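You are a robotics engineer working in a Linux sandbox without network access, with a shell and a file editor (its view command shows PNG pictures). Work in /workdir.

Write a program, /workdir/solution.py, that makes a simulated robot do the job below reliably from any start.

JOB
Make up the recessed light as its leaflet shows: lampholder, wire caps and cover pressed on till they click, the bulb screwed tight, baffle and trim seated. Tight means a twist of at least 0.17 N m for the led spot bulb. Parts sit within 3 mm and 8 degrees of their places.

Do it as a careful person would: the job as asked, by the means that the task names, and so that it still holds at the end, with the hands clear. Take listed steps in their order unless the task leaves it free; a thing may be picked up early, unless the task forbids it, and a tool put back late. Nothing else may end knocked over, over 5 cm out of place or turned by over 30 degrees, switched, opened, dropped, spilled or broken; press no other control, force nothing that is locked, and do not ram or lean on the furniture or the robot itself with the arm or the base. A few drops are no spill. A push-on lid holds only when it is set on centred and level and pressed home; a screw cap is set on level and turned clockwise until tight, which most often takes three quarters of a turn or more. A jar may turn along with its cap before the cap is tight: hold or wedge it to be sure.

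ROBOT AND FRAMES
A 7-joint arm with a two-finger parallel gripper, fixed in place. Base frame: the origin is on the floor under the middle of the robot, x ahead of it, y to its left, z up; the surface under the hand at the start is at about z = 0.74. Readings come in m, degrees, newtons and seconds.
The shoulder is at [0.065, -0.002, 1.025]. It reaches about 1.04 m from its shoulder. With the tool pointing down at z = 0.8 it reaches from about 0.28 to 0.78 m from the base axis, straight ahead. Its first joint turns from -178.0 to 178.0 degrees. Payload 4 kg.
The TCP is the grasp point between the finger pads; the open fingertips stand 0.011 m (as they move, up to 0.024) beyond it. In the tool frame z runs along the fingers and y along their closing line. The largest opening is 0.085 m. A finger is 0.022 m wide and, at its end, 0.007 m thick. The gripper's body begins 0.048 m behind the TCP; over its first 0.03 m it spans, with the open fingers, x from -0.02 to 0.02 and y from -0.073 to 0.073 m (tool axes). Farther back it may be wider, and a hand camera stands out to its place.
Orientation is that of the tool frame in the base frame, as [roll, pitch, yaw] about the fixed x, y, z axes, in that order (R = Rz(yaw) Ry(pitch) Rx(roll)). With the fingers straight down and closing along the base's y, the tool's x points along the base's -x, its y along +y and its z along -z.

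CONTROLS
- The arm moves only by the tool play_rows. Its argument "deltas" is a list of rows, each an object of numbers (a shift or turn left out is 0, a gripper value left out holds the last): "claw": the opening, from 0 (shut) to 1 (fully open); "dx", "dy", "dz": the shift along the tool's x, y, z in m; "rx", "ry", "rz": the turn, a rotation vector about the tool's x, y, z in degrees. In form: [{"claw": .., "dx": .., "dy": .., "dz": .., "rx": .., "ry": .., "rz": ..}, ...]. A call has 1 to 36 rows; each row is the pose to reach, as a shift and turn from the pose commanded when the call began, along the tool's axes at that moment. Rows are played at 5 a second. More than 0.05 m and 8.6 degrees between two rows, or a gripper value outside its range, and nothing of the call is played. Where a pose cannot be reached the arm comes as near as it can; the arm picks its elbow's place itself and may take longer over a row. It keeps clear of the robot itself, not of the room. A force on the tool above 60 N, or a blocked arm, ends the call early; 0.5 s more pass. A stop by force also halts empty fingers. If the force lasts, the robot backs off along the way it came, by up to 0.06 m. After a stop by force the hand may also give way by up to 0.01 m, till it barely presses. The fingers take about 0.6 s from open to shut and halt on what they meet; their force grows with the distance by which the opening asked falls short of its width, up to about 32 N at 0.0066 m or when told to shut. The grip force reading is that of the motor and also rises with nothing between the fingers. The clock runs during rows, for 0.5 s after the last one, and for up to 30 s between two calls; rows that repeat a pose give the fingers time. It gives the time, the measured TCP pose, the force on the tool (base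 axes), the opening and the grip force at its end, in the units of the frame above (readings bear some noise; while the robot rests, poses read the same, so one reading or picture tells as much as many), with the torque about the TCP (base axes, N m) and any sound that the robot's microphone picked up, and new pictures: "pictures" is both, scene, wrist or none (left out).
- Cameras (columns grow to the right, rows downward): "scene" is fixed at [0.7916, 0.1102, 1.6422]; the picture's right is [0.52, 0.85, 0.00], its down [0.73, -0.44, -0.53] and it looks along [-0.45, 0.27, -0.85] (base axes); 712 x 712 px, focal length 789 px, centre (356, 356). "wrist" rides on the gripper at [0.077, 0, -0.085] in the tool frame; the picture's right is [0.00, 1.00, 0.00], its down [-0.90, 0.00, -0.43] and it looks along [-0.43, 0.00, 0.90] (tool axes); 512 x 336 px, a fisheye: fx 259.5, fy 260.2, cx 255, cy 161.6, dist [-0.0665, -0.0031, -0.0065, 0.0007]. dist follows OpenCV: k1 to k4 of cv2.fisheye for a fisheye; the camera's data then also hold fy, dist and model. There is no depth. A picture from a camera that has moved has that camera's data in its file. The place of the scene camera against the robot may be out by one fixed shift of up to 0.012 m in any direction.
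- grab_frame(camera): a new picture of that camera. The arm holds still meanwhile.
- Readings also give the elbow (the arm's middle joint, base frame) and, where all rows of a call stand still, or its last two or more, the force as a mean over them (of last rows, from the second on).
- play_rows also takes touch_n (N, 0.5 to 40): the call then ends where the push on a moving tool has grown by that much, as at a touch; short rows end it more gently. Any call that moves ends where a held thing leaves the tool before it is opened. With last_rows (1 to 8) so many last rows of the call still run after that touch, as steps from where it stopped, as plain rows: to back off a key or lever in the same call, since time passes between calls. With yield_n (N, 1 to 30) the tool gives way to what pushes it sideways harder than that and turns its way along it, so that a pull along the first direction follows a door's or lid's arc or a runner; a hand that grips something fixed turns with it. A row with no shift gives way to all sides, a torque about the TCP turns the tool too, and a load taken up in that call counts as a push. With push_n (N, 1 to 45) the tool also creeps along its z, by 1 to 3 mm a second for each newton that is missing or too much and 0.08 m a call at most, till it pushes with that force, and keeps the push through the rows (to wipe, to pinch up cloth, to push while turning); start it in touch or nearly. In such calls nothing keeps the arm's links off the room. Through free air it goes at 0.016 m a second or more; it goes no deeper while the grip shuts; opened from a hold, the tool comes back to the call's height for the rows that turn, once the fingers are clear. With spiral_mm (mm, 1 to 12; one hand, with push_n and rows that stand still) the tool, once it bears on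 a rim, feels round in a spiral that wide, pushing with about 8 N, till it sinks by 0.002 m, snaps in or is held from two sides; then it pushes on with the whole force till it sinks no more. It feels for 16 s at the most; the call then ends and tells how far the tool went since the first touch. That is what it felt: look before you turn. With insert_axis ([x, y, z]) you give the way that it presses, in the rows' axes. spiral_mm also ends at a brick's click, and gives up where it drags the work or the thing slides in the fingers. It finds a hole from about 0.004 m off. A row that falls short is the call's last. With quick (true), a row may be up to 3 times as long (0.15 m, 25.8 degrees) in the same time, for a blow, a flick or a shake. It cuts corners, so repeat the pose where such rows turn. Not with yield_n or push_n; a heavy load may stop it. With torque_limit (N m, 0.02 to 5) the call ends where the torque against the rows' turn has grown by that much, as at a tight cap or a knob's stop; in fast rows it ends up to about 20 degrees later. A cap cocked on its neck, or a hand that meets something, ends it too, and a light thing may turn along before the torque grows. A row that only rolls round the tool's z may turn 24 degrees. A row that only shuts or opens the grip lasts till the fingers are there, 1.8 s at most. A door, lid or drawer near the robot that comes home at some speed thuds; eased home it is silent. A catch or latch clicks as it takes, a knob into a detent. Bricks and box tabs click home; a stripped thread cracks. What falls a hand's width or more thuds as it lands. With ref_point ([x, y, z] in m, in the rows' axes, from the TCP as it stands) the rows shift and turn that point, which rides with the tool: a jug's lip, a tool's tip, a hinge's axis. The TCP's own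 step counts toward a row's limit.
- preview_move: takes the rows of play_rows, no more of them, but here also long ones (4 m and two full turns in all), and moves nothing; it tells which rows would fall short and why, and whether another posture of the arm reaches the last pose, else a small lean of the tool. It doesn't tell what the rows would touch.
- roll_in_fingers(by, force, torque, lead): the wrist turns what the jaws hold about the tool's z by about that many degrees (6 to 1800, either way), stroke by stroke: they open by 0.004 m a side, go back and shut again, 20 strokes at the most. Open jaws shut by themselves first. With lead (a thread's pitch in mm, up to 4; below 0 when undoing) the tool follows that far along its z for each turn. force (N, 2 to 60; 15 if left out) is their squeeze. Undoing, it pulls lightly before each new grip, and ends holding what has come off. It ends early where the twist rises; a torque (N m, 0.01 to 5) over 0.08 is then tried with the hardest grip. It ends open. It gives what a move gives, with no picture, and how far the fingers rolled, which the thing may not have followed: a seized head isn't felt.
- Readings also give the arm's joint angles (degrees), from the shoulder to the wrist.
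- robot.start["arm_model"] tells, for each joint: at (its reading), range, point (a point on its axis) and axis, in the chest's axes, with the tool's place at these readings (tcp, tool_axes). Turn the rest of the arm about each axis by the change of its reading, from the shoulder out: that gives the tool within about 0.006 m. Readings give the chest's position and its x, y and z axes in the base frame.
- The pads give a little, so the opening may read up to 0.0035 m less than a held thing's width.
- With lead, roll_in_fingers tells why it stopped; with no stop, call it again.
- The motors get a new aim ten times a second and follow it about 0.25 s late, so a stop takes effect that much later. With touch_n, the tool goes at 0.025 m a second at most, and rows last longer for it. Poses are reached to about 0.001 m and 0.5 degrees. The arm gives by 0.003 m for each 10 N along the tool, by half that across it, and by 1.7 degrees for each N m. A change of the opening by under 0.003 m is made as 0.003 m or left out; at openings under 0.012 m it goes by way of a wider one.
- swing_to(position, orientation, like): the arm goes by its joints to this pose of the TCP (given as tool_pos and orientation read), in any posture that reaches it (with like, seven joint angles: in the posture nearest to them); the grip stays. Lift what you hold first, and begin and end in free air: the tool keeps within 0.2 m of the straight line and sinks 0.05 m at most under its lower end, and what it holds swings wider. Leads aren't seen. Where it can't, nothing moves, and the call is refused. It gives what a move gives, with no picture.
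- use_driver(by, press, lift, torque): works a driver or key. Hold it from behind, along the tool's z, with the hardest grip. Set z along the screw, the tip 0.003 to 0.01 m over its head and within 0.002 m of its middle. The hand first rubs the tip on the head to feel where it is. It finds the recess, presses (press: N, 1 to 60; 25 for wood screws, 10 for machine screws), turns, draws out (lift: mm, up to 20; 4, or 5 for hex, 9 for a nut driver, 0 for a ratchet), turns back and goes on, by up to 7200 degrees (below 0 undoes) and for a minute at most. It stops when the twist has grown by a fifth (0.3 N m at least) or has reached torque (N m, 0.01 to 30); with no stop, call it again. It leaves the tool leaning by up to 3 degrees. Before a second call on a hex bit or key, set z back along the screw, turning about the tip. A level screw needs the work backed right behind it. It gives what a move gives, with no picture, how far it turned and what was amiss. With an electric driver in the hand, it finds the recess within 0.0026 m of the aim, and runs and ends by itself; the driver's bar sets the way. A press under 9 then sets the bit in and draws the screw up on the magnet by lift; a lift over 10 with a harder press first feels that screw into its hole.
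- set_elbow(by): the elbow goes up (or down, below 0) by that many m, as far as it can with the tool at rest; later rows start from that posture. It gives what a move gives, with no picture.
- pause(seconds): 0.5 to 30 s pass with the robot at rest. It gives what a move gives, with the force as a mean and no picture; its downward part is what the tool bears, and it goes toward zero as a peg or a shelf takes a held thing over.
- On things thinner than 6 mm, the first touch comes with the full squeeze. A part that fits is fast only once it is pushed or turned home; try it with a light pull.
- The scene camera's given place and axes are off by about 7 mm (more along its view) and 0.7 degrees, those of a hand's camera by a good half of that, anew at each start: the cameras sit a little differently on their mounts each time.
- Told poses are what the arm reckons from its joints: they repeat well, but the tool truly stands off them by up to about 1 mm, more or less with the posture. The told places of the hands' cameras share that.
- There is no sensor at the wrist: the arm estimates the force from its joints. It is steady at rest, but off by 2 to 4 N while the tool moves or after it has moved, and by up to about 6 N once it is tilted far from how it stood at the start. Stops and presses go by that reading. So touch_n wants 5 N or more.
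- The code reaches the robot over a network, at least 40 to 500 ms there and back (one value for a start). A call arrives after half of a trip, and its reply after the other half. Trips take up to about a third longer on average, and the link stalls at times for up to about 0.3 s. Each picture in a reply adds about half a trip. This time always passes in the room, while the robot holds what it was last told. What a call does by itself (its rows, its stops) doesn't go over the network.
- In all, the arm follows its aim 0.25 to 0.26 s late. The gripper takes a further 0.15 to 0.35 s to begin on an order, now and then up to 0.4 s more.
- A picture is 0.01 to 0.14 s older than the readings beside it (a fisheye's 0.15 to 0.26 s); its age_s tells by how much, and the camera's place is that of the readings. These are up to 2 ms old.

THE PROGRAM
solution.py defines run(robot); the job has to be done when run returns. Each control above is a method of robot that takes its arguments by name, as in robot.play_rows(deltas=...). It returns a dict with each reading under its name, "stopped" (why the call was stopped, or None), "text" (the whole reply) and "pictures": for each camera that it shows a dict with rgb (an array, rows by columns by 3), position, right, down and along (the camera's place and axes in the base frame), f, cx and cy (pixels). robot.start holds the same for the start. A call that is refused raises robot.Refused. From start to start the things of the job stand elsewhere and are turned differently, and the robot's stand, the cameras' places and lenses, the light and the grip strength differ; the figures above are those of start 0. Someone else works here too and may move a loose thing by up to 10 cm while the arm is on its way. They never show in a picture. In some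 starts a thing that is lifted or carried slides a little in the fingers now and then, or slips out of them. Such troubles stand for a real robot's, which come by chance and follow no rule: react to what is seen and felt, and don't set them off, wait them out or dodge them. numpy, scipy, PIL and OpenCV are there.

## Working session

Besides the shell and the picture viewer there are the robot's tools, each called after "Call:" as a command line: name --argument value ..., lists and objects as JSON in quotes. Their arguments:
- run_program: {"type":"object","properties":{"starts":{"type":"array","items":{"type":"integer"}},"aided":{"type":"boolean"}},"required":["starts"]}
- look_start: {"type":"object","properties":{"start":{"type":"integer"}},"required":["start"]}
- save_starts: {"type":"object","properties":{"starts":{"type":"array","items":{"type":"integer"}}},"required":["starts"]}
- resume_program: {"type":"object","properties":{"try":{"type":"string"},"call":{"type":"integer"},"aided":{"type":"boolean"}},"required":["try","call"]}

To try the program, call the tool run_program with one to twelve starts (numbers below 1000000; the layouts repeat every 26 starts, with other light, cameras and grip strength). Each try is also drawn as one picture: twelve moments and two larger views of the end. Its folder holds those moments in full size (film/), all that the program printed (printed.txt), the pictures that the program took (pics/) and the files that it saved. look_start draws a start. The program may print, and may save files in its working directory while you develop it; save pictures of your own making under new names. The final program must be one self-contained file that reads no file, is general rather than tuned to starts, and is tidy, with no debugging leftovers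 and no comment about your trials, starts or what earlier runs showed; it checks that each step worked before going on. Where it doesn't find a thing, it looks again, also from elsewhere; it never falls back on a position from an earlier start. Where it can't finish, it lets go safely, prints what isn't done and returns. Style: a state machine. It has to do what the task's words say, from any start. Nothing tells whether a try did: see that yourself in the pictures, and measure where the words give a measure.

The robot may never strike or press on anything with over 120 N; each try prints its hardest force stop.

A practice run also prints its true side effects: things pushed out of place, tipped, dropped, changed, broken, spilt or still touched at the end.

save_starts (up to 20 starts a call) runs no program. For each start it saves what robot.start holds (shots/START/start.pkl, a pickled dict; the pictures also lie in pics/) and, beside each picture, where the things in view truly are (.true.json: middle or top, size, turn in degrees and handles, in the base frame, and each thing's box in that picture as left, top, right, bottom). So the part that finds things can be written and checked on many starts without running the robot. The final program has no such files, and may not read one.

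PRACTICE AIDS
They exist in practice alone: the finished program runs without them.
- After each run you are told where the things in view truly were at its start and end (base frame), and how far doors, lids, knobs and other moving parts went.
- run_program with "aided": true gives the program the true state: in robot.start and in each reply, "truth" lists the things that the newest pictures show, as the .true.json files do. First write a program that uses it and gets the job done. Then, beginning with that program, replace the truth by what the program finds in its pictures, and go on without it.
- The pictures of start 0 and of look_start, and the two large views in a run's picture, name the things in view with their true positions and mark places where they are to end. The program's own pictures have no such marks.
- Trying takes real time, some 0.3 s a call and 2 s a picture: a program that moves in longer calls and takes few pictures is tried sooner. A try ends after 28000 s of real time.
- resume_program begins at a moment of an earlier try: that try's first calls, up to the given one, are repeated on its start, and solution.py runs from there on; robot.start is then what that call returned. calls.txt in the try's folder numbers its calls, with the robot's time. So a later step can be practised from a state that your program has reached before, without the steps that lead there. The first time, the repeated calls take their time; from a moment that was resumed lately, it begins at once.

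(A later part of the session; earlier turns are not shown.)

```bash
cd /workdir && cat dev/p5_job.py | sed -n 1,420p
```

```text
# ---------------------------------------------------------------- the job

# A step of the leaflet: the part's place in the housing's frame, how far over it the part is lined up,
# and the state that makes it fast there.
Step = namedtuple("Step", "shape home rise finish")
STEPS = [Step(HOLDER, level([0, 0, CAN_FLOOR]), 0.030, "press"),
         Step(BULB, level([0, 0, 0.049]), 0.045, "screw"),
         Step(CAP, level([BOX_AT, -WIRE_PITCH, 0.0405]), 0.022, "press"),
         Step(CAP, level([BOX_AT, WIRE_PITCH, 0.0405]), 0.022, "press"),
         Step(CAP, level([BOX_AT, 0, 0.0405]), 0.022, "press"),
         Step(COVER, level([BOX_AT, 0, 0.0535], 90), 0.022, "press"),
         Step(BAFFLE, level([0, 0, 0.0675]), 0.045, "seat"),
         Step(TRIM, level([0, 0, 0.097]), 0.022, "seat")]
BULB_TIGHT_AT, BULB_PITCH_MM, BULB_TWIST = 0.039, 3.6, 0.4
MOST_FAULTS, MOST_PICKS, MOST_MISSES = 8, 16, 8


class Job:
    """The state machine. Each state is a method that gives the name of the next one."""

    def __init__(self, robot):
        self.robot, self.arm = robot, Arm(robot)
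        self.steps, self.done = list(STEPS), []
        self.bench = self.planner = self.views = None
        self.thing = self.move = self.grip = self.seen = None
        self.faults = self.picks = self.misses = self.refusals = self.clicks = 0
        self.trouble, self.spots = "", []

    def run(self):
        state = "survey"
        while state:
            TRACE(state, self)  # DBG
            try:
                state = getattr(self, state)()
            except (Fault, self.robot.Refused, ValueError) as fault:
                TELL("FAULT", fault)  # DBG
                self.trouble = str(fault)
                self.faults += 1
                if self.faults > MOST_FAULTS + 3:
                    return self.report()
                state = "recover" if self.faults <= MOST_FAULTS else "give_up"

    # ---- helpers

    @property
    def shape(self):
        return self.steps[0].shape

    @property
    def home(self):
        return self.bench.housing @ self.steps[0].home

    def update_solids(self):
        self.arm.solids = self.bench.solids(self.thing if self.grip else None)
        self.arm.load = self.grip(self.shape.hull) if self.grip else NOTHING

    def observe(self):
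        view = self.arm.look()
        self.bench.observe(view)
        self.update_solids()
        return view

    def go_to_view(self, target, distance, **options):
        """Takes the camera to a view of the target, from farther off where it can't come so near."""
        for more in (0.0, 0.03, 0.07, 0.13):
            pose = self.arm.pick_viewpoint(target, distance + more, **options)
            if pose:
                self.arm.travel(pose)
                return True
        return False

    def view_thing(self, along=-UP):
        past = self.bench.solids(self.thing) if self.shape.radius < 0.05 else ()
        return self.go_to_view(self.thing.middle, 0.15 if self.shape is CAP else 0.2, along=along, past=past)

    def miss(self, count=1):
        self.misses += count
        if self.misses > MOST_MISSES:
            self.faults = max(self.faults, MOST_FAULTS)
            raise Fault("the " + self.shape.name + " was not found")

    def forget_thing(self):
        self.bench.forget(self.thing)
        self.update_solids()

    def lose_thing(self):
        """Forgets a part that isn't where it seemed to be."""
        TELL("not where it was", self.thing.quality, self.thing.middle, TRUE(self.shape, self.thing.pose))  # DBG
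        self.bench.mirages.append((self.shape, self.thing.middle))
        self.forget_thing()
        self.miss()
        self.spots = [self.thing.middle]
        return "examine"

    def is_home(self, pose):
        """Whether a part sits at its place, though it may not be fast yet."""
        x, y, z = self.home.inverse()(pose.p)
        lowest = -0.013 if self.shape is BULB else -0.004
        most_tilt = 2 if self.shape.radius > 0.05 else 8
        return np.hypot(x, y) < 0.003 and lowest < z < 0.003 and angle_between(pose.axis, UP) < most_tilt

    def shut_to(self):
        """The opening asked for a grip. It is not quite shut, so that a part that slips isn't flicked away."""
        return self.move.grasp.hold.width - (0.003 if self.shape is CAP else 0.007)

    def holding(self):
        return self.grip is not None and self.arm.width > self.shut_to() + 0.0012

    def see_grip(self, anyhow=False):
        """The part's pose in the tool frame as the picture shows it: slid down, or, with `anyhow`, swung round."""
        arm, shape = self.arm, HELD_BULB if self.shape is BULB else self.shape
        across = arm.pose.R[:, 1]
        down = unit(across[2] * across - UP)
        pads = Pose(arm.pose([0, 0, fingertip(arm.width) - 0.006]),
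                    np.column_stack([np.cross(across, down), across, down]))
        options = dict(views=[arm.look()], frame=pads, reaches=(10, 6, 3, 2), slack=0.001)
        last = arm.pose @ self.seen
        found = fit(shape, last, spread=(0, 0.0004, 0.006, 0, 6 * (self.shape is HOLDER), 0), **options)
        NOTE("grip q", found.quality, "moved", (found.pose.p - last.p) @ pads.R * 1000, float(found.pose.apart(last)[1]), TRUE(self.shape, arm.pose @ self.grip))  # DBG
        for angles in ([0], range(-84, 85, 14)) if anyhow else ():
            if found.quality < 0.7:
                guesses = [last.turned(turn(across * angle), pads.p).shifted(pads.R @ (x, 0, z))
                           for angle in angles for x in (-0.008, 0, 0.008) for z in (-0.004, 0.004, 0.012)]
                other = best_fit(shape, guesses, spread=(0.004, 0.0007, 0.004, 2, 6, 2), **options)
                distance, angle = other.pose.apart(last)
                NOTE("swung q", other.quality, float(distance), float(angle))  # DBG
                if other.quality > found.quality + 0.3 and (angle > 12 or (distance > 0.006 and shape is not COVER)):
                    found = other
        return arm.pose.inverse() @ (found.pose if found.quality > 0.45 else last)

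    def check_grip(self, anyhow=False):
        """Whether the part has moved in the fingers since it was last seen there; if so, the grip is corrected."""
        if not self.holding():
            raise Fault("the " + self.shape.name + " slipped out of the fingers")
        seen = self.see_grip(anyhow)
        distance, angle = seen.apart(self.seen)
        if distance < 0.0015 and angle < 2.5:
            return False
        self.grip, self.seen = seen @ self.seen.inverse() @ self.grip, seen
        self.update_solids()
        NOTE("slid %.1f mm %.1f deg" % (distance * 1000, angle), TRUE(self.shape, self.arm.pose @ self.grip))  # DBG
        return True

    def tool_for(self, place):
        return place @ self.grip.inverse()

    def convey(self, goal, margin):
        """Takes the load to a goal: low in rows, low by the joints, or else over the top. Gives what stopped it."""
        arm = self.arm
        way = self.planner.carry_way(goal, margin)
        NOTE("way", len(way) if way else None, max(w(arm.load)[:, 2].min() for w in way) - TABLE if way else 0)  # DBG
        DROP(self, way)  # DBG
        if way:
            return arm.follow(way + [goal], 0.035)
        postures = self.planner.carry_swing(goal, margin)
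        NOTE("low swing", len(postures), np.array([w(arm.load)[:, 2].min() - TABLE for w in arm.kin.poses(postures)]) if len(postures) else 0)  # DBG
        if len(postures):
            arm.go(Pose(at_height(arm.pose.p, arm.kin.poses(postures)[0].p[2]), arm.pose.R))
            all(map(arm.swing_joints, postures[1:]))
        return arm.travel(goal)

    def land(self, place):
        """Lowers the held part until it touches down at the place or on something over it."""
        if self.arm.lower(self.tool_for(place).shifted(UP * 0.012), 0.005, 8) < 0.003:
            self.arm.lower(self.tool_for(place).shifted(-UP * 0.004), 0.0015)
        NOTE("landed", self.height_over(place) * 1000)  # DBG

    def height_over(self, place):
        return (self.arm.pose @ self.grip).p[2] - place.p[2]

    def let_go(self, place, play):
        """Opens the fingers off the part, which stays at the place, and lifts the hand clear of it."""
        self.arm.set_opening(self.arm.width + 2 * play)
        self.thing.pose, self.thing.view, self.grip = place, None, None
        self.update_solids()
        self.lift_hand()

    def fingers_on(self, point, width=0.0, **options):
        """Sets the fingertips on the part at a point; gives how much higher they met it."""
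        arm = self.arm
        tool = self.planner.pressing(point, width, self.bench.solids(self.thing), **options)
        if tool is None:
            raise Fault("the fingers can't get at the " + self.shape.name)
        arm.travel(hover(tool))
        arm.set_opening(width)
        if arm.lower(tool.shifted(UP * 0.008), 0.005, 8) < 0.003:
            arm.line(tool.shifted(-UP * 0.004), 0.0012, touch_n=6)
            arm.push(8, 4)
        NOTE("proud", (arm.pose.p[2] - tool.p[2]) * 1000, arm.clicks - self.clicks)  # DBG
        return arm.pose.p[2] - tool.p[2]

    def lift_hand(self):
        self.arm.go(hover(self.arm.pose), 0.01)

    # ---- finding the way about

    def survey(self):
        """Sweeps the hand's camera over the bench, which the scene camera points at, until the housing shows."""
        arm, scene = self.arm, self.robot.start["pictures"]["scene"]
        eye, along = np.array(scene["position"]), np.array(scene["along"])
        middle = bearing(eye + along * (TABLE - eye[2]) / along[2] - arm.kin.foot)
        self.views, housing = [], Fit(None, 0.0)
        arm.leave_mast()
        for offs, radius in (((-39, -13, 13), 0.5), ((-52, -26, 0, 26), 0.58), ((-78, -65, 39), 0.5)):
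            sides = [middle + off for off in offs]
            for side in sides if bearing(arm.pose.p - arm.kin.foot) < np.mean(sides) else sides[::-1]:
                targets = [arm.kin.foot + (radius + k) * heading(side) + TABLE * UP for k in (0, 0.06, 0.12, 0.18)]
                poses = [viewpoint(target, 0.46, side, CAMERA_LEAN, 0) for target in targets]
                for pose in [pose for pose, margin in zip(poses, arm.ease(poses)[0]) if margin > 8][:1]:
                    arm.swing(pose)
                    self.views.append(arm.look())
                    housing = max([housing] + find_housing(self.views[-1]), key=lambda found: found.quality)
            if housing.quality > 0.5:
                self.bench = Bench(housing.pose, find_leaflet(self.views, housing.pose))
                return "calibrate"
        raise Fault("the housing was not found")

    def calibrate(self):
        """Views the housing from four sides, to fix its place and the camera's place on the hand."""
        arm, housing = self.arm, self.bench.housing
        arm.solids = self.bench.solids()
        side = bearing(housing.p - arm.kin.foot)
        for off, target, distance in ((-135, (0.05, 0, 0.07), 0.23), (-45, (0.1, 0, 0.06), 0.19),
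                                      (45, (0.02, 0, 0.08), 0.2), (135, (0.06, 0, 0.06), 0.23)):
            if self.go_to_view(housing(target), distance, yaws=[side + off + k for k in (-20, 0, 20)]):
                self.views.append(arm.look())
        found, mount = fit_with_mount(HOUSING, housing, self.views)
        NOTE("housing", found.pose.p, bearing(found.pose.R[:, 0]), found.quality, mount)  # DBG
        if found.quality < 0.55:
            raise Fault("the housing could not be measured")
        arm.mount = mount
        self.bench = Bench(found.pose, find_leaflet(self.views[:-4], found.pose))
        self.planner = Planner(arm, self.bench)
        for view in self.views:
            self.bench.observe(view)
        self.bench.mark_table()
        self.update_solids()
        self.faults = 0
        return "locate"

    def search(self):
        """Looks for the step's part all over the table; failing that, on and in the larger things."""
        self.miss(2)
        self.arm.set_opening(FULL_OPEN)
        grid = [self.bench.housing([x, y, 0.02]) for y, order in ((-0.14, 1), (0.1, -1))
                for x in (-0.25, -0.08, 0.09, 0.26, 0.4)[::order]]
        last = [at_height(self.thing.middle, TABLE + 0.02)] if self.thing else []
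        for target in last + grid:
            if self.go_to_view(target, 0.28):
                self.observe()
            if self.bench.loose(self.shape):
                return "locate"
        self.spots = [self.bench.housing([x, 0, 0.04]) for x in (0.0, BOX_AT)] + [
            thing.middle for shape in (BAFFLE, TRIM, COVER, STAND) for thing in self.bench.loose(shape)]
        return "examine"

    def examine(self):
        """Looks from three sides for a part that has fallen or sits amiss, however and on whatever it rests."""
        if not self.spots or len(self.bench.loose(self.shape)) >= self.bench.left(self.shape):
            return "locate"
        arm, shape, spot, views = self.arm, self.shape, at_height(self.spots.pop(0), TABLE + 0.035), []
        arm.set_opening(FULL_OPEN)
        side = bearing(spot - arm.kin.foot)
        for slant in (0 * UP, 0.4 * heading(side + 60), 0.4 * heading(side - 60)):
            if self.go_to_view(spot, 0.19 + shape.radius, along=slant - UP, unlike=[view.eye.p for view in views]):
                views.append(arm.look())
        if len(views) < 2:
            return "examine"
        taken = [thing.middle for thing in self.bench.things if thing.shape is shape]
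        found = find_anywhere(shape, views, spot, self.home, self.bench.housing, taken)
        (TELL if found.quality >= 0.45 else NOTE)("examined", found.quality, self.bench.housing.inverse()(found.pose(self.shape.middle)), TRUE(self.shape, found.pose))  # DBG
        if found.quality < {BAFFLE: 0.38, COVER: 0.45, TRIM: 0.45}.get(shape, 0.6):
            return "examine"
        self.thing, self.spots = Thing(self.shape, found.pose, found.quality, views[0]), []
        self.bench.things.append(self.thing)
        self.update_solids()
        return "measure"

    def locate(self):
        """Takes a close look at the part that is to go in next."""
        if self.done and self.arm.clicks < self.clicks:
            return "go_back"
        parts = self.bench.loose(self.shape)
        if not parts:
            return "search"
        if self.thing not in parts:
            costs = [self.planner.snags(part) + np.linalg.norm(part.middle - self.arm.pose.p) for part in parts]
            self.thing = parts[np.argmin(costs)]
        self.arm.set_opening(FULL_OPEN)
        thing = self.thing
        thing.view = None
        if self.view_thing():
            view = self.observe()
            there = fit(self.shape, thing.pose, [view], reaches=(10, 6, 3, 2))
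            if thing.view is None and there.quality > 0.8:
                thing.pose, thing.view = there.pose, view
        return "measure" if thing.view and thing in self.bench.things else self.lose_thing()

    def measure(self):
        """Adds slanted views, to see whether the part lies flat and which way round it is."""
        thing, shape = self.thing, self.shape
        views, pose, sense = [thing.view], thing.pose, 0.0
        NOTE("located", thing.pose.p, thing.quality, TRUE(shape, thing.pose))  # DBG
        for end in (1, -1):
            on_its_side = abs(pose.axis[2]) < 0.7
            aside = pose.axis if on_its_side else heading(bearing(self.arm.kin.foot - pose.p) + 45)
            if self.view_thing(-UP - end * unit(at_height(aside, 0)) * (1.0 if on_its_side else 0.6)):
                views.append(self.arm.look())
            guesses = [pose.turned(turn(UP * yaw), thing.middle) for yaw in ((0, 90) if shape is HOLDER else (0,))]
            flat = best_fit(shape, guesses, views)
            leaning = fit(shape, flat.pose, views, LEANING, reaches=(12, 8, 5, 3, 2))
            pose, thing.quality = leaning if leaning.quality > flat.quality + 0.12 * (shape is not BULB) else flat
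            sense = sum(SENSES[shape](view, pose) for view in views) if shape in SENSES else 1.0
            NOTE("measured", flat.quality, leaning.quality, "sense", [round(float(SENSES[shape](view, pose)), 3) for view in views] if shape in SENSES else "", TRUE(shape, pose))  # DBG
            if thing.quality > 0.75 and abs(sense) > 0.1 and (shape is not CAP or not on_its_side):
                break
        thing.pose = pose if sense >= 0 else reversed_ends(shape, pose)
        self.update_solids()
        half_hidden = shape in (BAFFLE, TRIM) and thing.middle[2] > TABLE + 0.045
        if thing.quality < (0.3 if half_hidden else 0.5):
            return self.lose_thing()
        return self.steps[0].finish if self.is_home(thing.pose) else "plan"

    # ---- moving a part

    def plan(self):
        """Chooses the part's next move: home, or first to a spot where it can be taken better."""
        self.move = self.planner.plan(self.thing, self.thing.pose, self.home)
        if self.move is None or self.move.grasp.cost > TIGHT:
            moves = filter(None, (self.move, self.planner.rescue(self.thing, self.home)))
            self.move = min(moves, key=lambda move: move.grasp.cost, default=None)
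        if self.move:
            NOTE("move", self.move.final, float(self.move.cost), float(self.move.grasp.cost), "tool", self.move.grasp.tool.p, self.move.grasp.tool.axis, "w", self.move.grasp.hold.width, float(self.move.grasp.play), float(self.move.play), "to", self.move.place.p, self.move.place.axis)  # DBG
            return "pick"
        if self.shape is COVER:
            return "drag"
        raise Fault("there is no way to take the " + self.shape.name)

    def drag(self):
        """Slides a part that can't be gripped to where it can, with the fingertips on its top."""
        shift = self.planner.slide(self.thing)
        self.picks += 1
        if shift is None or self.picks > MOST_PICKS:
            raise Fault("there is no way to take the " + self.shape.name)
        self.fingers_on(self.thing.pose(UP * self.shape.height), slants=DRAG_SLANTS, shift=shift)
        self.arm.line(self.arm.pose.shifted(shift), 0.005, push_n=8, insert_axis=(-UP @ self.arm.pose.R).tolist())
        self.thing.pose = self.thing.pose.shifted(shift)
        self.update_solids()
        self.lift_hand()
        return "locate"

    def pick(self):
        """Sees that the part is still there, takes it and checks the opening of the fingers."""
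        arm, thing, grasp = self.arm, self.thing, self.move.grasp
        self.picks += 1
        if self.picks > MOST_PICKS:
            raise Fault("the " + self.shape.name + " was taken up too often")
        arm.travel(hover(grasp.tool))
        view = arm.look()
        found = fit(self.shape, thing.pose, [view], (0.002, 0.002, 0, 0, 0, 3))
        NOTE("pre q", found.quality, (found.pose.p - thing.pose.p) * 1000, TRUE(self.shape, found.pose))  # DBG
        if found.quality < 0.3 or found.pose.apart(thing.pose)[0] > 0.004:
            self.arm.failed.append(grasp.tool)
            TELL("moved?", found.quality)  # DBG
            return "locate"
        arm.set_opening(grasp.hold.span + 2 * grasp.play)
        if arm.lower(grasp.tool, 0.005, 8) > 0.003:
            self.arm.failed.append(grasp.tool)
            raise Fault("the fingers met something beside the " + self.shape.name)
        arm.set_opening(self.shut_to())
        self.grip = self.seen = grasp.grip.shifted((arm.pose.inverse() @ grasp.tool).p * (1, 0, 1))
        self.update_solids()
        if not self.holding() or arm.width > grasp.hold.span + 0.004:
            self.arm.failed.append(grasp.tool)
            self.let_go(thing.pose, grasp.play)
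            raise Fault("the fingers did not take the " + self.shape.name)
        self.seen = self.see_grip()
        return "draw_out"

    def draw_out(self):
        """Draws a part that reaches under the housing's plate out along the table, before it is lifted."""
        arm, plate = self.arm, plate_of(self.bench.housing)
        load = arm.pose(arm.load)
        gap = plate.side(load).min()
        if gap < 0.002 and load[:, 2].min() < TABLE + 0.008:
            outward = plate.pose.R[:, 0] * np.sign(plate.pose.inverse()(load.mean(0))[0])
            TELL("draw out", gap)  # DBG
            arm.go(arm.pose.shifted(outward * (0.008 - gap) + UP * 0.0015), 0.005)
        return "carry"

    def carry(self):
        """Takes the part over its place, keeping it low, and makes up for any slide in the fingers."""
        arm, planner, solids = self.arm, self.planner, self.bench.solids(self.thing)
        margin = 0.011
        for _ in range(6):
            move = self.move
            grasp = move.grasp._replace(grip=self.grip, posture=arm.joints)
            moves = planner.placings(grasp, [move.place], solids, move.final)
            if not moves and move.final:
                moves = planner.placings(grasp, planner.homes(self.shape, self.home), solids, True)
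            if not moves:
                raise Fault("the " + self.shape.name + " has turned too far in the fingers")
            self.move = moves[0]
            goal = self.tool_for(self.move.place).shifted(UP * (self.steps[0].rise if move.final else 0.012))
            stopped = self.convey(goal, margin)
            slid = self.check_grip(anyhow=self.shape is not CAP)
            if stopped: TELL("carry stopped", stopped[:50], slid)  # DBG
            if not stopped and not slid:
                return "insert" if self.move.final else "set_down"
            margin += 0.015 * (not slid)
        raise Fault("the " + self.shape.name + " could not be brought to its place")

    def set_down(self):
        """Puts the part down on the table, to take it anew."""
        place = self.move.place
        self.land(place)
        if self.height_over(place) > 0.002:
            self.arm.push(6, 4)
```

```bash
cd /workdir && sed -n 420,570p dev/p5_job.py; cat dev/dbg.py
```

```text
            self.arm.push(6, 4)
        self.let_go(settled(self.shape, place), self.move.play)
        return "locate"

    def insert(self):
        """Lowers the part into its place, feeling round for the opening where it lands too high."""
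        arm, place, step = self.arm, self.move.place, self.steps[0]
        self.land(place)
        arm.push(14 if step.finish == "press" else 6)
        NOTE("pushed", self.height_over(place) * 1000)  # DBG
        home, entered = (0.0045, 0.007) if self.shape is BULB else (0.003, 0.003)
        if self.height_over(place) > home:
            self.check_grip()
        if self.height_over(place) > home:
            TELL("spiral", self.height_over(place) * 1000)  # DBG
            arm.push(12, spiral_mm=4)
            NOTE("spiralled", self.height_over(place) * 1000)  # DBG
        if self.holding() and -0.007 < self.height_over(place) <= entered:
            self.let_go(place, self.move.play)
            return step.finish
        arm.go(arm.pose.shifted(UP * (step.rise - self.height_over(place))), 0.005)
        self.refusals += 1
        if self.refusals % 2 == 0 or arm.clicks < self.clicks:
            raise Fault("the " + self.shape.name + " would not go in")
        return "carry"

    # ---- making a part fast

    def press(self):
        """Presses on the part's top, harder and harder, until it clicks."""
        arm = self.arm
        proud = self.fingers_on(self.home(UP * self.shape.height), 0.026 if self.shape is HOLDER else 0.0)
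        in_place = -0.004 < proud < 0.004
        for force in (20, 32, 45):
            if in_place and arm.clicks <= self.clicks:
                arm.push(force, 10)
                NOTE("pressed", force, arm.clicks - self.clicks)  # DBG
        self.lift_hand()
        if not in_place or arm.clicks <= self.clicks:
            raise Fault("the " + self.shape.name + " did not click home")
        return "advance"

    def screw(self):
        """Takes the bulb from above and turns it in until the twist rises at once on a new try."""
        arm = self.arm
        tool = self.planner.pressing(self.home(UP * (BULB.height - 0.017)), 0.05, self.bench.solids(self.thing))
        if tool is None:
            raise Fault("the fingers can't get at the bulb")
        arm.travel(hover(tool))
        arm.set_opening(0.068)
        if arm.lower(tool, 0.005, 8) > 0.003:
            raise Fault("the fingers met the bulb's top")
        for _ in range(5):
            reply = arm.note(self.robot.roll_in_fingers(by=1300, force=20, torque=BULB_TWIST, lead=BULB_PITCH_MM))
            if "twist" in (reply["stopped"] or "") and reply["fingers rolled"] < 45:
                break
        else:
            raise Fault("the bulb did not come tight")
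        self.lift_hand()
        self.thing.pose = self.bench.housing @ level(UP * BULB_TIGHT_AT)
        proud = self.fingers_on(self.thing.pose(UP * BULB.height))
        self.lift_hand()
        if abs(proud) > 0.003:
            raise Fault("the bulb is not all the way in")
        return "advance"

    def seat(self):
        """Feels at three points that the ring lies level and all the way down.

        The fingertips lie along the ring and inside what bears it, so that they can't tip it."""
        radius = 0.0515 if self.shape is TRIM else 0.058
        for side in bearing(self.home.p - self.arm.kin.foot) + np.array([80, 180, 280]):
            proud = self.fingers_on(self.home(UP * self.shape.height) + radius * heading(side), slants=(0, 5, 10),
                                    yaws=[side + along + off for along in (-90, 90) for off in (-10, 0, 10)])
            self.lift_hand()
            if abs(proud) > 0.0028:
                raise Fault("the " + self.shape.name + " is not seated")
        return "advance"

    def advance(self):
        """Goes on to the leaflet's next step."""
        self.thing.fixed = True
        self.done.append((self.steps.pop(0), self.thing))
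        self.thing, self.spots, self.clicks = None, [], self.arm.clicks
        self.faults = self.picks = self.misses = self.refusals = 0
        self.arm.failed.clear()
        return "locate" if self.steps else "retreat"

    # ---- trouble and the end

    def go_back(self):
        """Takes up the last step again, since its part was heard to pop loose."""
        step, self.thing = self.done.pop()
        self.steps.insert(0, step)
        self.thing.fixed, self.clicks = False, self.arm.clicks
        return "locate"

    def recover(self):
        """Frees the hand, puts aside what it still holds and takes the step up again."""
        if self.planner is None:
            self.bench = None
            self.arm.rise(0.1)
            return "survey"
        if not self.steps:
            return "retreat"
        if self.holding():
            self.arm.go(self.arm.pose.shifted(UP * 0.01))
            self.check_grip(anyhow=self.shape is not CAP)
            grasp = self.move.grasp._replace(tool=self.arm.pose, grip=self.grip, posture=self.arm.joints)
            moves = (move for manner in ("upright", "handy", "as held")
                     for move in self.planner.ways_aside(self.thing, [grasp], manner))
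            self.move = next(moves, self.move._replace(place=self.thing.pose, final=False))
            return "carry"
        dropped = self.grip is not None
        if dropped:
            self.thing.pose, self.grip = self.arm.pose @ self.grip, None
        self.arm.rise(0.03)
        if dropped or (self.thing and np.linalg.norm(self.thing.pose.p - self.home.p) < 0.02):
            self.spots = [self.thing.middle]
            self.forget_thing()
        return "examine"

    def give_up(self):
        """Sets down what the hand still holds: where it was taken from, failing that on whatever is below it."""
        arm = self.arm
        if self.holding():
            if self.faults <= MOST_FAULTS + 1:
                arm.travel(hover(self.tool_for(self.thing.pose)))
            arm.lower(arm.pose.shifted(UP * (TABLE - 0.004 - arm.pose(arm.body())[:, 2].min())))
            self.let_go(arm.pose @ self.grip, 0.004)
        return "retreat"

    def retreat(self):
        """Takes the hand clear of everything."""
        self.arm.rise(0.06)
        return "report"

    def report(self):
        """Tells how the job stands. No state follows."""
        if self.steps:
            print("Not done:", ", ".join(step.shape.name for step in self.steps), "-", self.trouble)
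        else:
            print("The light is made up.")


def run(robot):
    Job(robot).run()


import pickle as _pk
_n = [0]; _state = ["", ""]
def LOG(reply, tag=""):
    keep = [l for l in reply["text"].split("\n") if not l.startswith(("chest", "elbow", "joints allow", "mean force", "grip_force"))]
    open("log.txt", "a").write(tag + " | ".join(keep).replace("joint angles","q").replace("orientation","o").replace("tool_pos","p").replace("grip_","").replace("the force on the tool changed by as much as was asked","TOUCH").split("; the commanded")[0].replace(", "," ") + "\n")
def _fmt(a):
    with np.printoptions(precision=4, suppress=True, linewidth=200):
        return " ".join(("%.4f" % x if isinstance(x, float) else str(x)) for x in a)
def NOTE(*a):
    open("log.txt", "a").write("## " + _fmt(a) + "\n")
def TELL(*a):
    NOTE("!!", *a)
    if not DROPS: print("%s/%s t%.0f:" % (_state[1], _state[0], _job[0].arm.reply["t"]), _fmt(a)[:150])
_job = [None]; _truth = [None]
def TRACE(state, job):
    _job[0] = job
    _state[:] = state, job.steps[0].shape.name.split()[-1] if job.steps else "end"
    open("log.txt", "a").write("==== %s %s\n" % (_state[1], state))
def SAVE(reply, arm):
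    _n[0] += 1
    pic = list(reply["pictures"].values())[0]
    f = f"v{_n[0]:03d}_{_state[1]}_{_state[0]}.pkl"
    NOTE("pic", f); job = _job[0]; _truth[0] = reply.get("truth")
    tup = lambda P: None if P is None else (P.p, P.R)
    _pk.dump(dict(pic=pic, p=arm.pose.p, R=arm.pose.R, mount=arm.mount.copy(), width=arm.width, truth=reply.get("truth"), t=arm.reply["t"],
                  H=tup(job.bench.housing) if job.bench else None, grip=tup(job.grip), thing=tup(job.thing.pose) if job.thing else None,
                  things=[(x.shape.name, x.pose.p, x.pose.R, x.fixed) for x in job.bench.things] if job.bench else []), open(f, "wb"))
_KEY = {'lampholder': 'lampholder', 'bulb': 'bulb', 'wire cap': 'cap', 'cover': 'cover', 'baffle': 'baffle', 'trim': 'ring'}
def TRUE(shape, pose):
    T = [t for t in _truth[0] or [] if _KEY[shape.name] in t["name"]]
    if not T: return "no truth"
    t = min(T, key=lambda t: np.linalg.norm(pose(shape.middle) - t["centre"]))
    return "true-est %s tilt %s/%.1f dyaw %.0f" % (((t["centre"] - pose(shape.middle)) * 1000).round(1), t["tilt"], angle_between(pose.axis, UP),
        wrap(t["yaw"] - bearing(pose.axis if abs(pose.axis[2]) < 0.9 else pose.R[:, 0])))

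DROPS = ""
_rng = [None]; _dropped = set()
def DROP(job, way):
    key = (len(job.steps),)
    if not way or not job.move.final or key in _dropped or job.shape.name.split()[-1] not in DROPS: return
    _rng[0] = _rng[0] or np.random.default_rng(int(abs(job.robot.start["pictures"]["scene"]["position"][0]) * 1e6) + len(DROPS))
    _dropped.add(key)
    k = max(1, int(len(way) * _rng[0].uniform(0.55, 0.95)))
    job.arm.follow(way[:k])
    job.arm.set_opening(job.arm.width + (0.012 if job.shape.radius < 0.07 and job.shape is not BAFFLE else 0.02)); job.arm.width = 0.0
    raise Fault("test drop at %s" % job.bench.housing.inverse()((job.arm.pose @ job.grip)(job.shape.middle)).round(3))
```

```bash
cd /workdir && cat dev/p3_arm.py
```

```text
# ---------------------------------------------------------------- room to move

class Solid(namedtuple("Solid", "pose hx hy radius top wall", defaults=(0.0,))):
    """An upright prism with a rounded rectangle for its plan; with `wall`, only its wall of that thickness."""

    def side(self, points):
        """How far points lie beside it, seen from above."""
        q = np.abs((points - self.pose.p) @ self.pose.R[:, :2]) - (self.hx, self.hy)
        side = np.linalg.norm(np.maximum(q, 0), axis=-1) + np.minimum(q.max(-1), 0) - self.radius
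        return np.abs(side + self.wall / 2) - self.wall / 2 if self.wall else side

    def gap(self, points):
        side, above = self.side(points), points[..., 2] - self.top
        return np.hypot(np.maximum(side, 0), np.maximum(above, 0)) + np.minimum(np.maximum(side, above), 0)

    def near(self, points, margin):
        """A quick first test of which points may be within a margin of it."""
        span = np.hypot(self.hx, self.hy) + self.radius + margin
        return ((points[..., 2] < self.top + margin) & (np.abs(points[..., 0] - self.pose.p[0]) < span)
                & (np.abs(points[..., 1] - self.pose.p[1]) < span))


def plate_of(housing):
    """The housing's plate. It rests on two battens, so that flat parts can reach under its ends."""
    return Solid(housing @ level([0.034, 0, 0]), 0.118, 0.076, 0, TABLE + PLATE_TOP)


def solids_of(shape, pose):
    """What a thing puts in the hand's way."""
    if shape is HOUSING:
        box = pose @ level([BOX_AT, 0, 0])
        battens = [Solid(pose @ level([0.034, y, 0]), 0.1255, 0.019, 0, TABLE + PLATE_TOP) for y in (-0.06, 0.06)]
        wires = [Solid(box @ level([0, k * WIRE_PITCH, 0]), 0, 0, 0.003, TABLE + WIRE_TIP) for k in (-1, 0, 1)]
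        return [plate_of(pose), *battens, *wires,
                Solid(pose, 0, 0, CAN_BORE + 0.003, TABLE + CAN_TOP, 0.003),
                Solid(pose, 0, 0, 0.0236, TABLE + SEAT_TOP, 0.004),
                Solid(box, BOX_HX + 0.002, BOX_HY + 0.002, 0, TABLE + BOX_TOP, 0.002)]
    if shape is LEAFLET:
        return [Solid(pose @ level([0, 0.1 + 0.5 * rise * LEAFLET_SLOPE, 0]), 0.22, 0.11 - 0.5 * rise * LEAFLET_SLOPE,
                      0, TABLE + rise + 0.045) for rise in np.arange(0, LEAFLET.height, 0.045)]
    if shape.rings and pose.axis[2] > 0.99:
        return [Solid(level(pose(shape.middle)), 0, 0, radius, pose.p[2] + top, wall)
                for radius, top, wall in shape.rings]
    pieces = [pose(points) for points in ((BULB_BASE, BULB_BODY) if shape is BULB else (shape.hull,))]
    boxes = [cv2.minAreaRect(points[:, :2].astype(np.float32) * 1000) for points in pieces]
    return [Solid(level(at_height(centre, 0) / 1000, yaw), size[0] / 2000, size[1] / 2000, 0, points[:, 2].max())
            for points, (centre, size, yaw) in zip(pieces, boxes)]


@lru_cache(maxsize=64)
def hand_points(millimetres):
    """Points all over the gripper's surface, closest together on the fingers."""
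    points = []
    for low, high in hand_boxes(millimetres / 1000):
        spacing = 0.004 if high[2] > 0 else 0.009 if high[2] > -0.08 else 0.02
        lines = [np.linspace(a, b, int(np.ceil((b - a) / spacing)) + 1) for a, b in zip(low, high)]
        grid = np.stack(np.meshgrid(*lines), axis=-1).reshape(-1, 3)
        points.append(grid[(np.isclose(grid, low) | np.isclose(grid, high)).any(1)])
    return np.vstack(points)


def hand(width):
    return hand_points(int(round(width * 1000)))


def ride(points, poses):
    return points @ np.array([pose.R.T for pose in poses]) + np.array([pose.p for pose in poses])[:, None]


def clearance(points, poses, solids, ample=0.03):
    """For each pose, the least gap between the points that ride on it and the solids."""
    least = np.full(len(poses), ample)
    world = ride(points, poses) if len(poses) else None
    for solid in solids if len(poses) else ():
        near = solid.near(world, ample)
        np.minimum.at(least, np.nonzero(near)[0], solid.gap(world[near]))
    return least


def headroom(points, poses, solids, margin):
    """For each pose, how far it has to be raised for the points that ride on it to pass over the solids."""
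    world, rise = ride(points, poses), np.zeros(len(poses))
    for solid in solids:
        near = solid.near(world, margin)
        needed = (solid.top + margin - world[near][:, 2]) * (solid.side(world[near]) < margin)
        np.maximum.at(rise, np.nonzero(near)[0], needed)
    return rise


def between(a, b, count):
    """Poses on the straight way from a to b, both included."""
    twist = Rotation.from_matrix(b.R @ a.R.T).as_rotvec(degrees=True)
    return [Pose(a.p + k * (b.p - a.p), turn(k * twist) @ a.R) for k in np.linspace(0, 1, count)]


def spaced(track, first, last, step, turn_step):
    """As many places along a track as postures from the first to the last, evenly spread in small enough steps."""
    along = np.r_[0, np.cumsum(np.linalg.norm(np.diff(track[:, :2], axis=0), axis=1) + 1e-6)]
    count = 2 + int(max(along[-1] / step, np.abs(last - first).max() / turn_step))
    places = np.column_stack([np.interp(np.linspace(0, along[-1], count), along, c) for c in track.T])
    return places, np.linspace(first, last, count)


# ---------------------------------------------------------------- the arm

class Fault(Exception):
    """A step did not work out; the job goes on from a fresh look."""


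CRUISE = TABLE + 0.135
NOTHING = np.zeros((0, 3))
TABLE_TOP = Solid(level([0, 0, 0]), 2.0, 2.0, 0, TABLE)
# The robot's own mast, and the space that the camera head on it may take up.
MAST_AT, MAST_RADIUS, HEAD_RADIUS, HEAD_BOTTOM = (-0.044, 0.17), 0.025, 0.1, 1.47
CLEAR_OF_MAST = 50


class Arm:
    """Moves the tool, keeping the hand, the arm and what it holds clear of the known solids."""

    def __init__(self, robot):
        self.robot = robot
        self.kin = Kinematics(robot.start)
        self.mount = np.zeros(6)
        self.solids = []
        self.load = NOTHING
        self.clicks = 0
        self.failed = []
        self.note(robot.start)

    def note(self, reply):
        LOG(reply)  # DBG
        self.reply = reply
        self.clicks += ("snap" in reply["text"]) - ("pop" in reply["text"])
        self.pose = Pose(np.array(reply["tool_pos"]),
                         Rotation.from_euler("xyz", reply["orientation"], degrees=True).as_matrix())
        self.joints = np.array(reply["joint angles"])
        self.width = reply["grip_width"]
        return reply

    def look(self):
        reply = self.robot.grab_frame(camera="wrist")
        SAVE(reply, self)  # DBG
        return View(reply["pictures"]["wrist"], self.pose, self.width, self.mount)

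    def set_opening(self, width):
        return self.note(self.robot.play_rows(deltas=[{"claw": float(np.clip(width / FULL_OPEN, 0, 1))}]))

    def follow(self, way, step=0.025, **options):
        """Goes through the poses in turn, `step` m a row at the most, unless something stops it."""
        stations = []
        for a, b in zip([self.pose] + way, way):
            distance, angle = a.apart(b)
            stations += between(a, b, 2 + int(max(distance / step, angle / 7.5) * 0.999))[1:]
        for first in range(0, len(stations), 35):
            relative = [self.pose.inverse() @ pose for pose in stations[first:first + 35]]
            changes = [np.r_[pose.p, Rotation.from_matrix(pose.R).as_rotvec(degrees=True)] for pose in relative]
            rows = [dict(zip(("dx", "dy", "dz", "rx", "ry", "rz"), change.tolist())) for change in changes]
            if self.note(self.robot.play_rows(deltas=rows + rows[-1:], **options))["stopped"]:
                break
        return self.reply["stopped"]

    def line(self, goal, step=0.025, **options):
        """Goes straight to the goal; gives what stopped it. A part that was let go of is no reason to stop."""
        stopped = self.follow([goal], step, **options)
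        if stopped and "left the tool" in stopped and not len(self.load):
            return self.follow([goal], step, **options)
        return stopped

    def go(self, goal, step=0.025):
        """A straight move through free air, which has to arrive."""
        for _ in range(3):
            if self.line(goal, step):
                raise Fault("a move was stopped: " + self.reply["stopped"])
            distance, angle = self.pose.apart(goal)
            if distance < 0.004 and angle < 2:
                return
        raise Fault("a pose was out of reach")

    def lower(self, goal, step=0.002, touch=6.0):
        """Goes toward the goal until something is in the way; gives the distance that is left."""
        for _ in range(4):
            before = self.pose.apart(goal)[0]
            stopped = self.line(goal, step, touch_n=touch)
            left = self.pose.apart(goal)[0]
            if stopped and "force" not in stopped:
                raise Fault("a move was stopped: " + stopped)
            if not stopped or before - left < 0.001 or left < 0.002:
                break
        return left

    def push(self, force, rows=6, **options):
        """Pushes straight down with a force."""
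        return self.note(self.robot.play_rows(deltas=[{}] * rows, push_n=force,
                                              insert_axis=(-UP @ self.pose.R).tolist(), **options))

    def body(self):
        return np.vstack([hand(self.width), self.load])

    def link_room(self, postures):
        """For each posture, the room that the arm has to spare from the things on the bench and from its mast."""
        joints = self.kin.forward(postures)[2]
        points = np.hstack([(1 - k) * joints[:, 1:6] + k * joints[:, 2:7] for k in (0.25, 0.5, 0.75, 1)])
        side = np.linalg.norm(points[..., :2] - MAST_AT, axis=-1)
        head = np.hypot(np.maximum(side - HEAD_RADIUS, 0), np.maximum(HEAD_BOTTOM - points[..., 2], 0))
        bench = np.min([solid.gap(points) for solid in self.solids + [TABLE_TOP]], axis=0)
        return bench.min(1) - 0.07, np.minimum(side - MAST_RADIUS, head).min(1) - 0.07

    def ease(self, poses):
        """For each pose, the margin in degrees with which the arm can hold it (below 0: it can't), and how."""
        postures, margin = self.kin.postures([pose.p for pose in poses], [pose.R for pose in poses])
        radius = np.array([np.hypot(*(pose.p - self.kin.foot)[:2]) for pose in poses])
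        bench, mast = self.link_room(postures)
        return np.where((bench > 0) & (radius > 0.18), np.minimum(margin, 8 + 600 * mast), -99.0), postures

    def setbacks(self, tool):
        """How often something has gone wrong at about this pose."""
        return sum(distance < 0.03 and angle < 25 for distance, angle in map(tool.apart, self.failed))

    def can_follow(self, way):
        """Whether the joints can follow a way from where they are, off their limits and without a jump."""
        margin, postures = self.ease([self.pose] + way)
        same_wrist = abs(postures[0, 6] - self.joints[6]) < 90 and postures[0, 5] * self.joints[5] > 0
        return same_wrist and margin[2:].min() > 5 and np.abs(np.diff(postures, axis=0)).max() < 40

    def way_is_clear(self, way, body):
        """Whether the way keeps 2 cm off everything, or at least comes no nearer than its ends."""
        gaps = clearance(body, way, self.solids + [TABLE_TOP])
        return gaps.min() >= min(0.02, gaps[0], gaps[-1]) - 0.0005

    def aloft(self, pose, body, extra=0.0):
        """A pose of the same attitude over everything on the table, drawn in if the reach asks for it."""
        rise = max(0.0, CRUISE + extra - pose(body)[:, 2].min())
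        inward = unit(at_height(self.kin.foot - pose.p, 0))
        options = [pose.shifted(UP * rise + inward * k) for k in (0, 0.02, -0.03, 0.04, -0.06, 0.07, 0.1, 0.15, 0.2)]
        margin = self.ease(options)[0]
        good = [clear and m for clear, m in zip(clearance(body, options, self.solids) >= 0.02, np.clip(margin, -1, 10))]
        return options[int(np.argmax(good))]

    def swing_is_clear(self, start, goal, body):
        """Whether the joints can go straight from one posture to another, with the hand kept high."""
        postures = np.linspace(start, goal, 25)
        way = self.kin.poses(postures)
        lowest, room = ride(body, way)[..., 2].min(1), np.minimum(*self.link_room(postures))
        return (lowest.min() > min(CRUISE - 0.015, lowest[0] - 0.002) and room.min() > min(0, room[0]) - 0.002
                and self.way_is_clear(way, body))

    def swing_joints(self, posture, halvings=2):
        """Goes to a posture by the joints, in halves where the whole swing is refused."""
        p, R = self.kin.poses(posture)[0]
        angles = Rotation.from_matrix(R).as_euler("xyz", degrees=True)
        try:
            self.note(self.robot.swing_to(position=p.tolist(), orientation=angles.tolist(), like=posture.tolist()))
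        except self.robot.Refused:
            NOTE("refused", posture)  # DBG
            halves = ((self.joints + posture) / 2, posture)
            return halvings > 0 and all(self.swing_joints(half, halvings - 1) for half in halves)
        if self.reply["stopped"]:
            raise Fault("a swing was stopped: " + self.reply["stopped"])
        return True

    def swing(self, goal):
        """Goes to a pose by the joints: directly, or by way of one or two postures that hold the hand high."""
        start, end, body = self.joints, self.ease([goal])[1][0], self.body()
        stops = [start, end, np.r_[min(start[0], CLEAR_OF_MAST), start[1:]]]
        stops += [posture - (0, back, 0, 0, 0, 0, 0) for back in (15, 35) for posture in (start, end)]
        stops += [np.array([min(posture[0], CLEAR_OF_MAST), 20, 0, 75, 0, 85, posture[6]]) for posture in (start, end)]
        is_clear = lru_cache(lambda a, b: self.swing_is_clear(stops[a], stops[b], body))
        for route in ([0, *vias, 1] for count in range(3) for vias in permutations(range(2, len(stops)), count)):
            if all(map(is_clear, route, route[1:])):
                if len(route) > 2: NOTE("route", route)  # DBG
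                if all(self.swing_joints(stops[k]) for k in route[1:]):
                    return
                break
        raise Fault("the arm found no way to a pose")

    def leave_mast(self):
        """Takes the hand down and round to the right, if the forearm stands beside the mast."""
        excess, drop = self.joints[0] - CLEAR_OF_MAST, max(0.0, self.pose.p[2] - CRUISE - 0.11)
        if excess > 15:
            self.follow([self.pose.turned(turn(-UP * k * excess), self.kin.foot).shifted(-UP * min(1, 2 * k) * drop)
                         for k in np.linspace(0.1, 1, 10)])

    def rise(self, extra=0.0):
        goal = self.aloft(self.pose, self.body(), extra)
        if self.pose.apart(goal)[0] > 0.003:
            self.go(goal)

    def travel(self, goal):
        """Takes the tool to the goal: straight if that is free, else over the top of everything."""
        body, straight = self.body(), between(self.pose, goal, 18)
        distance, angle = self.pose.apart(goal)
        self.failed.append(goal)
        if not (self.way_is_clear(straight, body) and ((distance < 0.06 and angle < 15) or self.can_follow(straight))):
            for extra in (0.0, 0.04, 0.08):
                start, end = self.aloft(self.pose, body, extra), self.aloft(goal, body, extra)
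                if self.swing_is_clear(*self.ease([start, end])[1], body):
                    break
            self.rise(extra)
            self.swing(end)
        self.go(goal)
        self.failed.pop()

    def held_low(self, places, turns, goal, margin):
        """A way to the goal with the load over the places, and it and the hand a margin over what is under them."""
        way = [Pose(at_height(p - R @ self.load.mean(0), TABLE - 0.05), R) for p, R in zip(places, turns)]
        rise = headroom(self.body(), way, self.solids + [TABLE_TOP], margin)
        rise[[0, -1]] = np.maximum(rise[[0, -1]], np.array([self.pose.p[2], goal.p[2]]) - way[0].p[2])
        steps_apart = np.abs(np.arange(len(way)) - np.arange(len(way))[:, None])
        rise = (rise - 0.03 * np.maximum(steps_apart - 1, 0)).max(1)
        return [pose.shifted(UP * k) for pose, k in zip(way, rise)]

    def low_ways(self, track, goal, margin):
        """Two low ways along a track: one turns the tool the shortest way round, the other as the joints would."""
        places, postures = spaced(track, *self.ease([self.pose, goal])[1], 0.018, 6.5)
        for poses in (between(self.pose, goal, len(places)), self.kin.poses(postures)):
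            yield self.held_low(places, [pose.R for pose in poses], goal, margin)

    def low_swing(self, track, goal, margin):
        """Postures for a low way along a track on which the wrist's joints turn evenly, or None if there is no room."""
        places, postures = spaced(track, self.joints, self.ease([goal])[1][0], 0.05, 25)
        for _ in range(4):
            turns = self.kin.forward(postures)[1]
            way = self.held_low(places, turns, goal, margin + 0.014)
            postures = self.kin.descend(postures, np.array([pose.p for pose in way]), turns, 4, [2, 4, 5, 6], 0.0)[0]
        fine = np.vstack(np.linspace(postures[:-1], postures[1:], 5))
        room = min(self.kin.margin(fine).min() - 2, np.min(self.link_room(fine)) + 0.01,
                   clearance(self.body(), self.kin.poses(fine), self.solids + [TABLE_TOP]).min() - margin)
        return postures if room > 0 else None

    def pick_viewpoint(self, target, distance, yaws=range(0, 360, 20), along=-UP, past=(), unlike=()):
        """A pose near the present posture that shows a target, about `along` a direction and `past` solids.

        It keeps the camera away from the places `unlike`."""
        poses = [viewpoint(target, distance, yaw, pitch, aim) for yaw in yaws
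                 for pitch, aim in ((0, 14), (12, 14), (25, 14), (25, 0), (40, 14), (55, 14), (-15, 14), (-30, 14))]
        eyes = np.array([pose(CAMERA_AT) for pose in poses])
        margin, postures = self.ease(poses)
        gaps = clearance(self.body(), poses, self.solids + [TABLE_TOP])
        cost = (np.array([angle_between(target - eye, along) for eye in eyes]) + 2 * np.maximum(20 - margin, 0)
                + 0.08 * np.abs(postures - self.joints).max(1) + 1000 * ((margin < 8) | (gaps < 0.02)))
        rays = target + np.linspace(0.1, 1, 40)[:, None, None] * (eyes - target)
        sight = np.min([solid.gap(rays).min(0) for solid in (*past, TABLE_TOP)], axis=0)
        cost += 8000 * np.maximum(0.008 - sight, 0) + 1000 * (sight < 0.004)
        cost += [60 * self.setbacks(pose) for pose in poses]
        cost += sum(700 * np.maximum(0.07 - np.linalg.norm(eyes - place, axis=1), 0) for place in unlike)
        return poses[np.argmin(cost)] if cost.min() < 1000 else None
```

```bash
cd /workdir && cat dev/p1_geom.py; ls; ls tries 2>/dev/null | tail -30
```

```text
"""Makes up a recessed light: lampholder, bulb, three wire caps, cover, baffle and trim, in the leaflet's order.

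The parts are found by fitting their outlines to pictures of the hand's camera. Each one is taken, carried low,
lowered into its place by feel and made fast there; a click, the rise of the twist or a touch shows that it is.
`Job` is the state machine that does so. A state that fails raises `Fault`, and the step begins anew from a look.
"""
from collections import namedtuple
from functools import lru_cache
from itertools import islice, permutations, product
from operator import attrgetter

import cv2
import numpy as np
from scipy.ndimage import gaussian_filter, gaussian_filter1d
from scipy.sparse import coo_matrix
from scipy.sparse.csgraph import dijkstra
from scipy.spatial import ConvexHull
from scipy.spatial.transform import Rotation

UP = np.array([0.0, 0.0, 1.0])
TABLE = 0.74


# ---------------------------------------------------------------- geometry

def unit(v):
    v = np.asarray(v, float)
    return v / np.maximum(np.linalg.norm(v, axis=-1, keepdims=True), 1e-12)


def heading(deg):
    a = np.radians(deg)
    return np.stack([np.cos(a), np.sin(a), 0 * a], axis=-1)


def bearing(v):
    return float(np.degrees(np.arctan2(v[1], v[0])))


def wrap(deg, period=360.0):
    return (deg + period / 2) % period - period / 2


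def at_height(p, z):
    return np.array([p[0], p[1], z])


def turn(rotvec_deg):
    return Rotation.from_rotvec(np.asarray(rotvec_deg, float), degrees=True).as_matrix()


def angle_between(a, b):
    return float(np.degrees(np.arccos(np.clip(unit(a) @ unit(b), -1, 1))))


def tool_down(yaw, pitch=0.0):
    """Fingers down, camera side toward yaw; pitch > 0 swings the fingers toward the camera side."""
    x = heading(yaw)
    return np.column_stack([x, np.cross(-UP, x), -UP]) @ turn([0, pitch, 0])


class Pose(namedtuple("Pose", "p R")):
    """A place and a rotation; `a @ b` chains two poses, `a(points)` carries points out of a's frame."""

    def __call__(self, points):
        return self.p + np.asarray(points, float) @ self.R.T

    def __matmul__(self, other):
        return Pose(self(other.p), self.R @ other.R)

    def inverse(self):
        return Pose(-self.p @ self.R, self.R.T)

    def shifted(self, shift):
        return Pose(self.p + shift, self.R)

    def turned(self, R, pivot):
        return Pose(pivot + R @ (self.p - pivot), R @ self.R)

    def apart(self, other):
        """Distance in m and angle in degrees."""
        return np.linalg.norm(self.p - other.p), np.degrees(Rotation.from_matrix(self.R.T @ other.R).magnitude())

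    @property
    def axis(self):
        return self.R[:, 2]


def level(p, yaw=0.0):
    return Pose(np.asarray(p, float), turn(UP * yaw))


class Kinematics:
    """The arm's joint chain, for choosing poses and postures that it can hold."""

    def __init__(self, start):
        model = start["arm_model"]
        chest, axes = np.array(start["chest position"]), np.array(start["chest axes"]).T
        self.rest = np.array(model["at"])
        self.range = np.array(model["range"])
        self.points = chest + np.array(model["point"]) @ axes.T
        self.axes = unit(np.array(model["axis"]) @ axes.T)
        self.tcp = chest + axes @ np.array(model["tcp"])
        self.tool = axes @ np.array(model["tool_axes"]).T
        self.foot = at_height(self.points[0], 0.0)

    def forward(self, q):
        """Tool poses, joint points and joint axes for a batch of postures."""
        R = np.tile(np.eye(3), (len(q), 1, 1))
        t = np.zeros((len(q), 3))
        points, axes = [], []
        for j, (point, axis) in enumerate(zip(self.points, self.axes)):
            points.append(R @ point + t)
            axes.append(R @ axis)
            a = np.radians(q[:, j] - self.rest[j])[:, None, None]
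            K = np.cross(np.eye(3), axis)
            R = R @ (np.eye(3) + np.sin(a) * K + (1 - np.cos(a)) * (K @ K))
            t = points[-1] - R @ point
        return R @ self.tcp + t, R @ self.tool, np.stack(points, 1), np.stack(axes, 1)

    def descend(self, q, p, R, steps, still, weight):
        """Damped least squares from the postures q, with some joints kept still and a weight on the attitude.

        Gives the postures and whether they arrive."""
        q = q.copy()
        for step in range(steps + 1):
            tcp, tool, points, axes = self.forward(q)
            twist = Rotation.from_matrix(R @ tool.transpose(0, 2, 1)).as_rotvec()
            error = np.hstack([p - tcp, weight * twist])
            if step == steps:
                return q, np.linalg.norm(error, axis=1) < 0.002
            J = np.concatenate([np.cross(axes, tcp[:, None] - points), weight * axes], 2).transpose(0, 2, 1)
            J[:, :, still] = 0
            Jt = J.transpose(0, 2, 1)
            dq = np.degrees(Jt @ np.linalg.solve(J @ Jt + 2e-4 * np.eye(6), error[..., None]))[..., 0]
            q += dq / np.maximum(1, np.abs(dq).max(1, keepdims=True) / 25)

    def postures(self, p, R):
        """The best elbow-up posture for each pose, and its degrees off a limit or a straight wrist (below 0: none)."""
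        p, R = np.reshape(p, (-1, 3)), np.reshape(R, (-1, 3, 3))
        wrist = p - 0.31 * R[:, :, 2] - self.foot
        reach, rise = np.hypot(wrist[:, 0], wrist[:, 1]), wrist[:, 2] - self.points[1, 2]
        upper, fore = (np.linalg.norm(self.points[k + 2] - self.points[k]) for k in (1, 3))
        span = np.hypot(reach, rise)
        bend = np.arccos(np.clip((span ** 2 - upper ** 2 - fore ** 2) / (2 * upper * fore), -1, 0.99))
        lean = np.arctan2(reach, rise) - np.arctan2(fore * np.sin(bend), upper + fore * np.cos(bend))
        swivel = np.arctan2(wrist[:, 1], wrist[:, 0]) + np.arcsin(np.minimum(0.02 / reach, 1))
        q = np.degrees(np.column_stack([swivel, lean, 0 * lean, bend, np.zeros((len(p), 3))]))
        straight = self.forward(q)[1]
        a, b, c = Rotation.from_matrix(straight.transpose(0, 2, 1) @ R).as_euler("ZYZ", degrees=True).T
        both = np.vstack([np.column_stack([q[:, :4], -a + flip, sign * -b, -c + flip])
                          for flip, sign in ((0, 1), (180, -1))])
        both, arrived = self.descend(both, np.vstack([p, p]), np.vstack([R, R]), 7, [2], 0.3)
        both = wrap(both)
        margin = np.where(arrived, np.minimum(self.margin(both), np.abs(both[:, 5])), -99.0)
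        best = np.argmax((np.minimum(margin, 20) + 5 * (both[:, 5] > 0)).reshape(2, -1), axis=0)
        pick = best * len(p) + np.arange(len(p))
        return both[pick], margin[pick]

    def margin(self, q):
        """Degrees left to the nearest joint limit."""
        return np.minimum(q - self.range[:, 0], self.range[:, 1] - q).min(1)

    def poses(self, q):
        return [Pose(p, R) for p, R in zip(*self.forward(np.atleast_2d(q))[:2])]
dev
dev_bak_037
dev_bak_043
dev_bak_047
pics
runs
shots
solution.py
start0
```

```bash
cd /workdir && ls runs | tail -20; cat dev/lg.sh; d=$(ls -d runs/050*195* 2>/dev/null); echo $d; ls runs/050* | head -30
```

```text
048_start190
048_start191
049_start162
049_start185
049_start187
049_start188
049_start190
049_start191
050_start192
050_start193
050_start194
050_start195
050_start196
050_start197
050_start198
050_start199
050_start200
050_start201
050_start210
050_start213
# lg.sh rundir-prefix [pattern]: notes of a run
for d in /workdir/runs/$1; do echo "# $d"
grep -E "^(##|====)" $d/log.txt | grep -v "## pic" | sed 's/true-est/T/; s/^## //; s/  */ /g; s/\(\.[0-9][0-9]\)[0-9][0-9]\b/\1/g' | awk '/^====/{st=$2"/"$3; next}{print st": "$0}' | grep -E "${2:-.}" | cut -c1-${3:-150}; done
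runs/050_start195
runs/050_start192:
calls.txt
film
film.png
log.txt
pics
printed.txt
solution.py
v001_lampholder_survey.pkl
v002_lampholder_survey.pkl
v003_lampholder_survey.pkl
v004_lampholder_calibrate.pkl
v005_lampholder_calibrate.pkl
v006_lampholder_calibrate.pkl
v007_lampholder_calibrate.pkl
v008_lampholder_locate.pkl
v009_lampholder_measure.pkl
v010_lampholder_pick.pkl
v011_lampholder_pick.pkl
v012_lampholder_carry.pkl
v013_bulb_locate.pkl
v014_bulb_measure.pkl
v015_bulb_pick.pkl
v016_bulb_pick.pkl
v017_bulb_carry.pkl
v018_cap_locate.pkl
v019_cap_measure.pkl
v020_cap_measure.pkl
v021_cap_pick.pkl
v022_cap_pick.pkl
```

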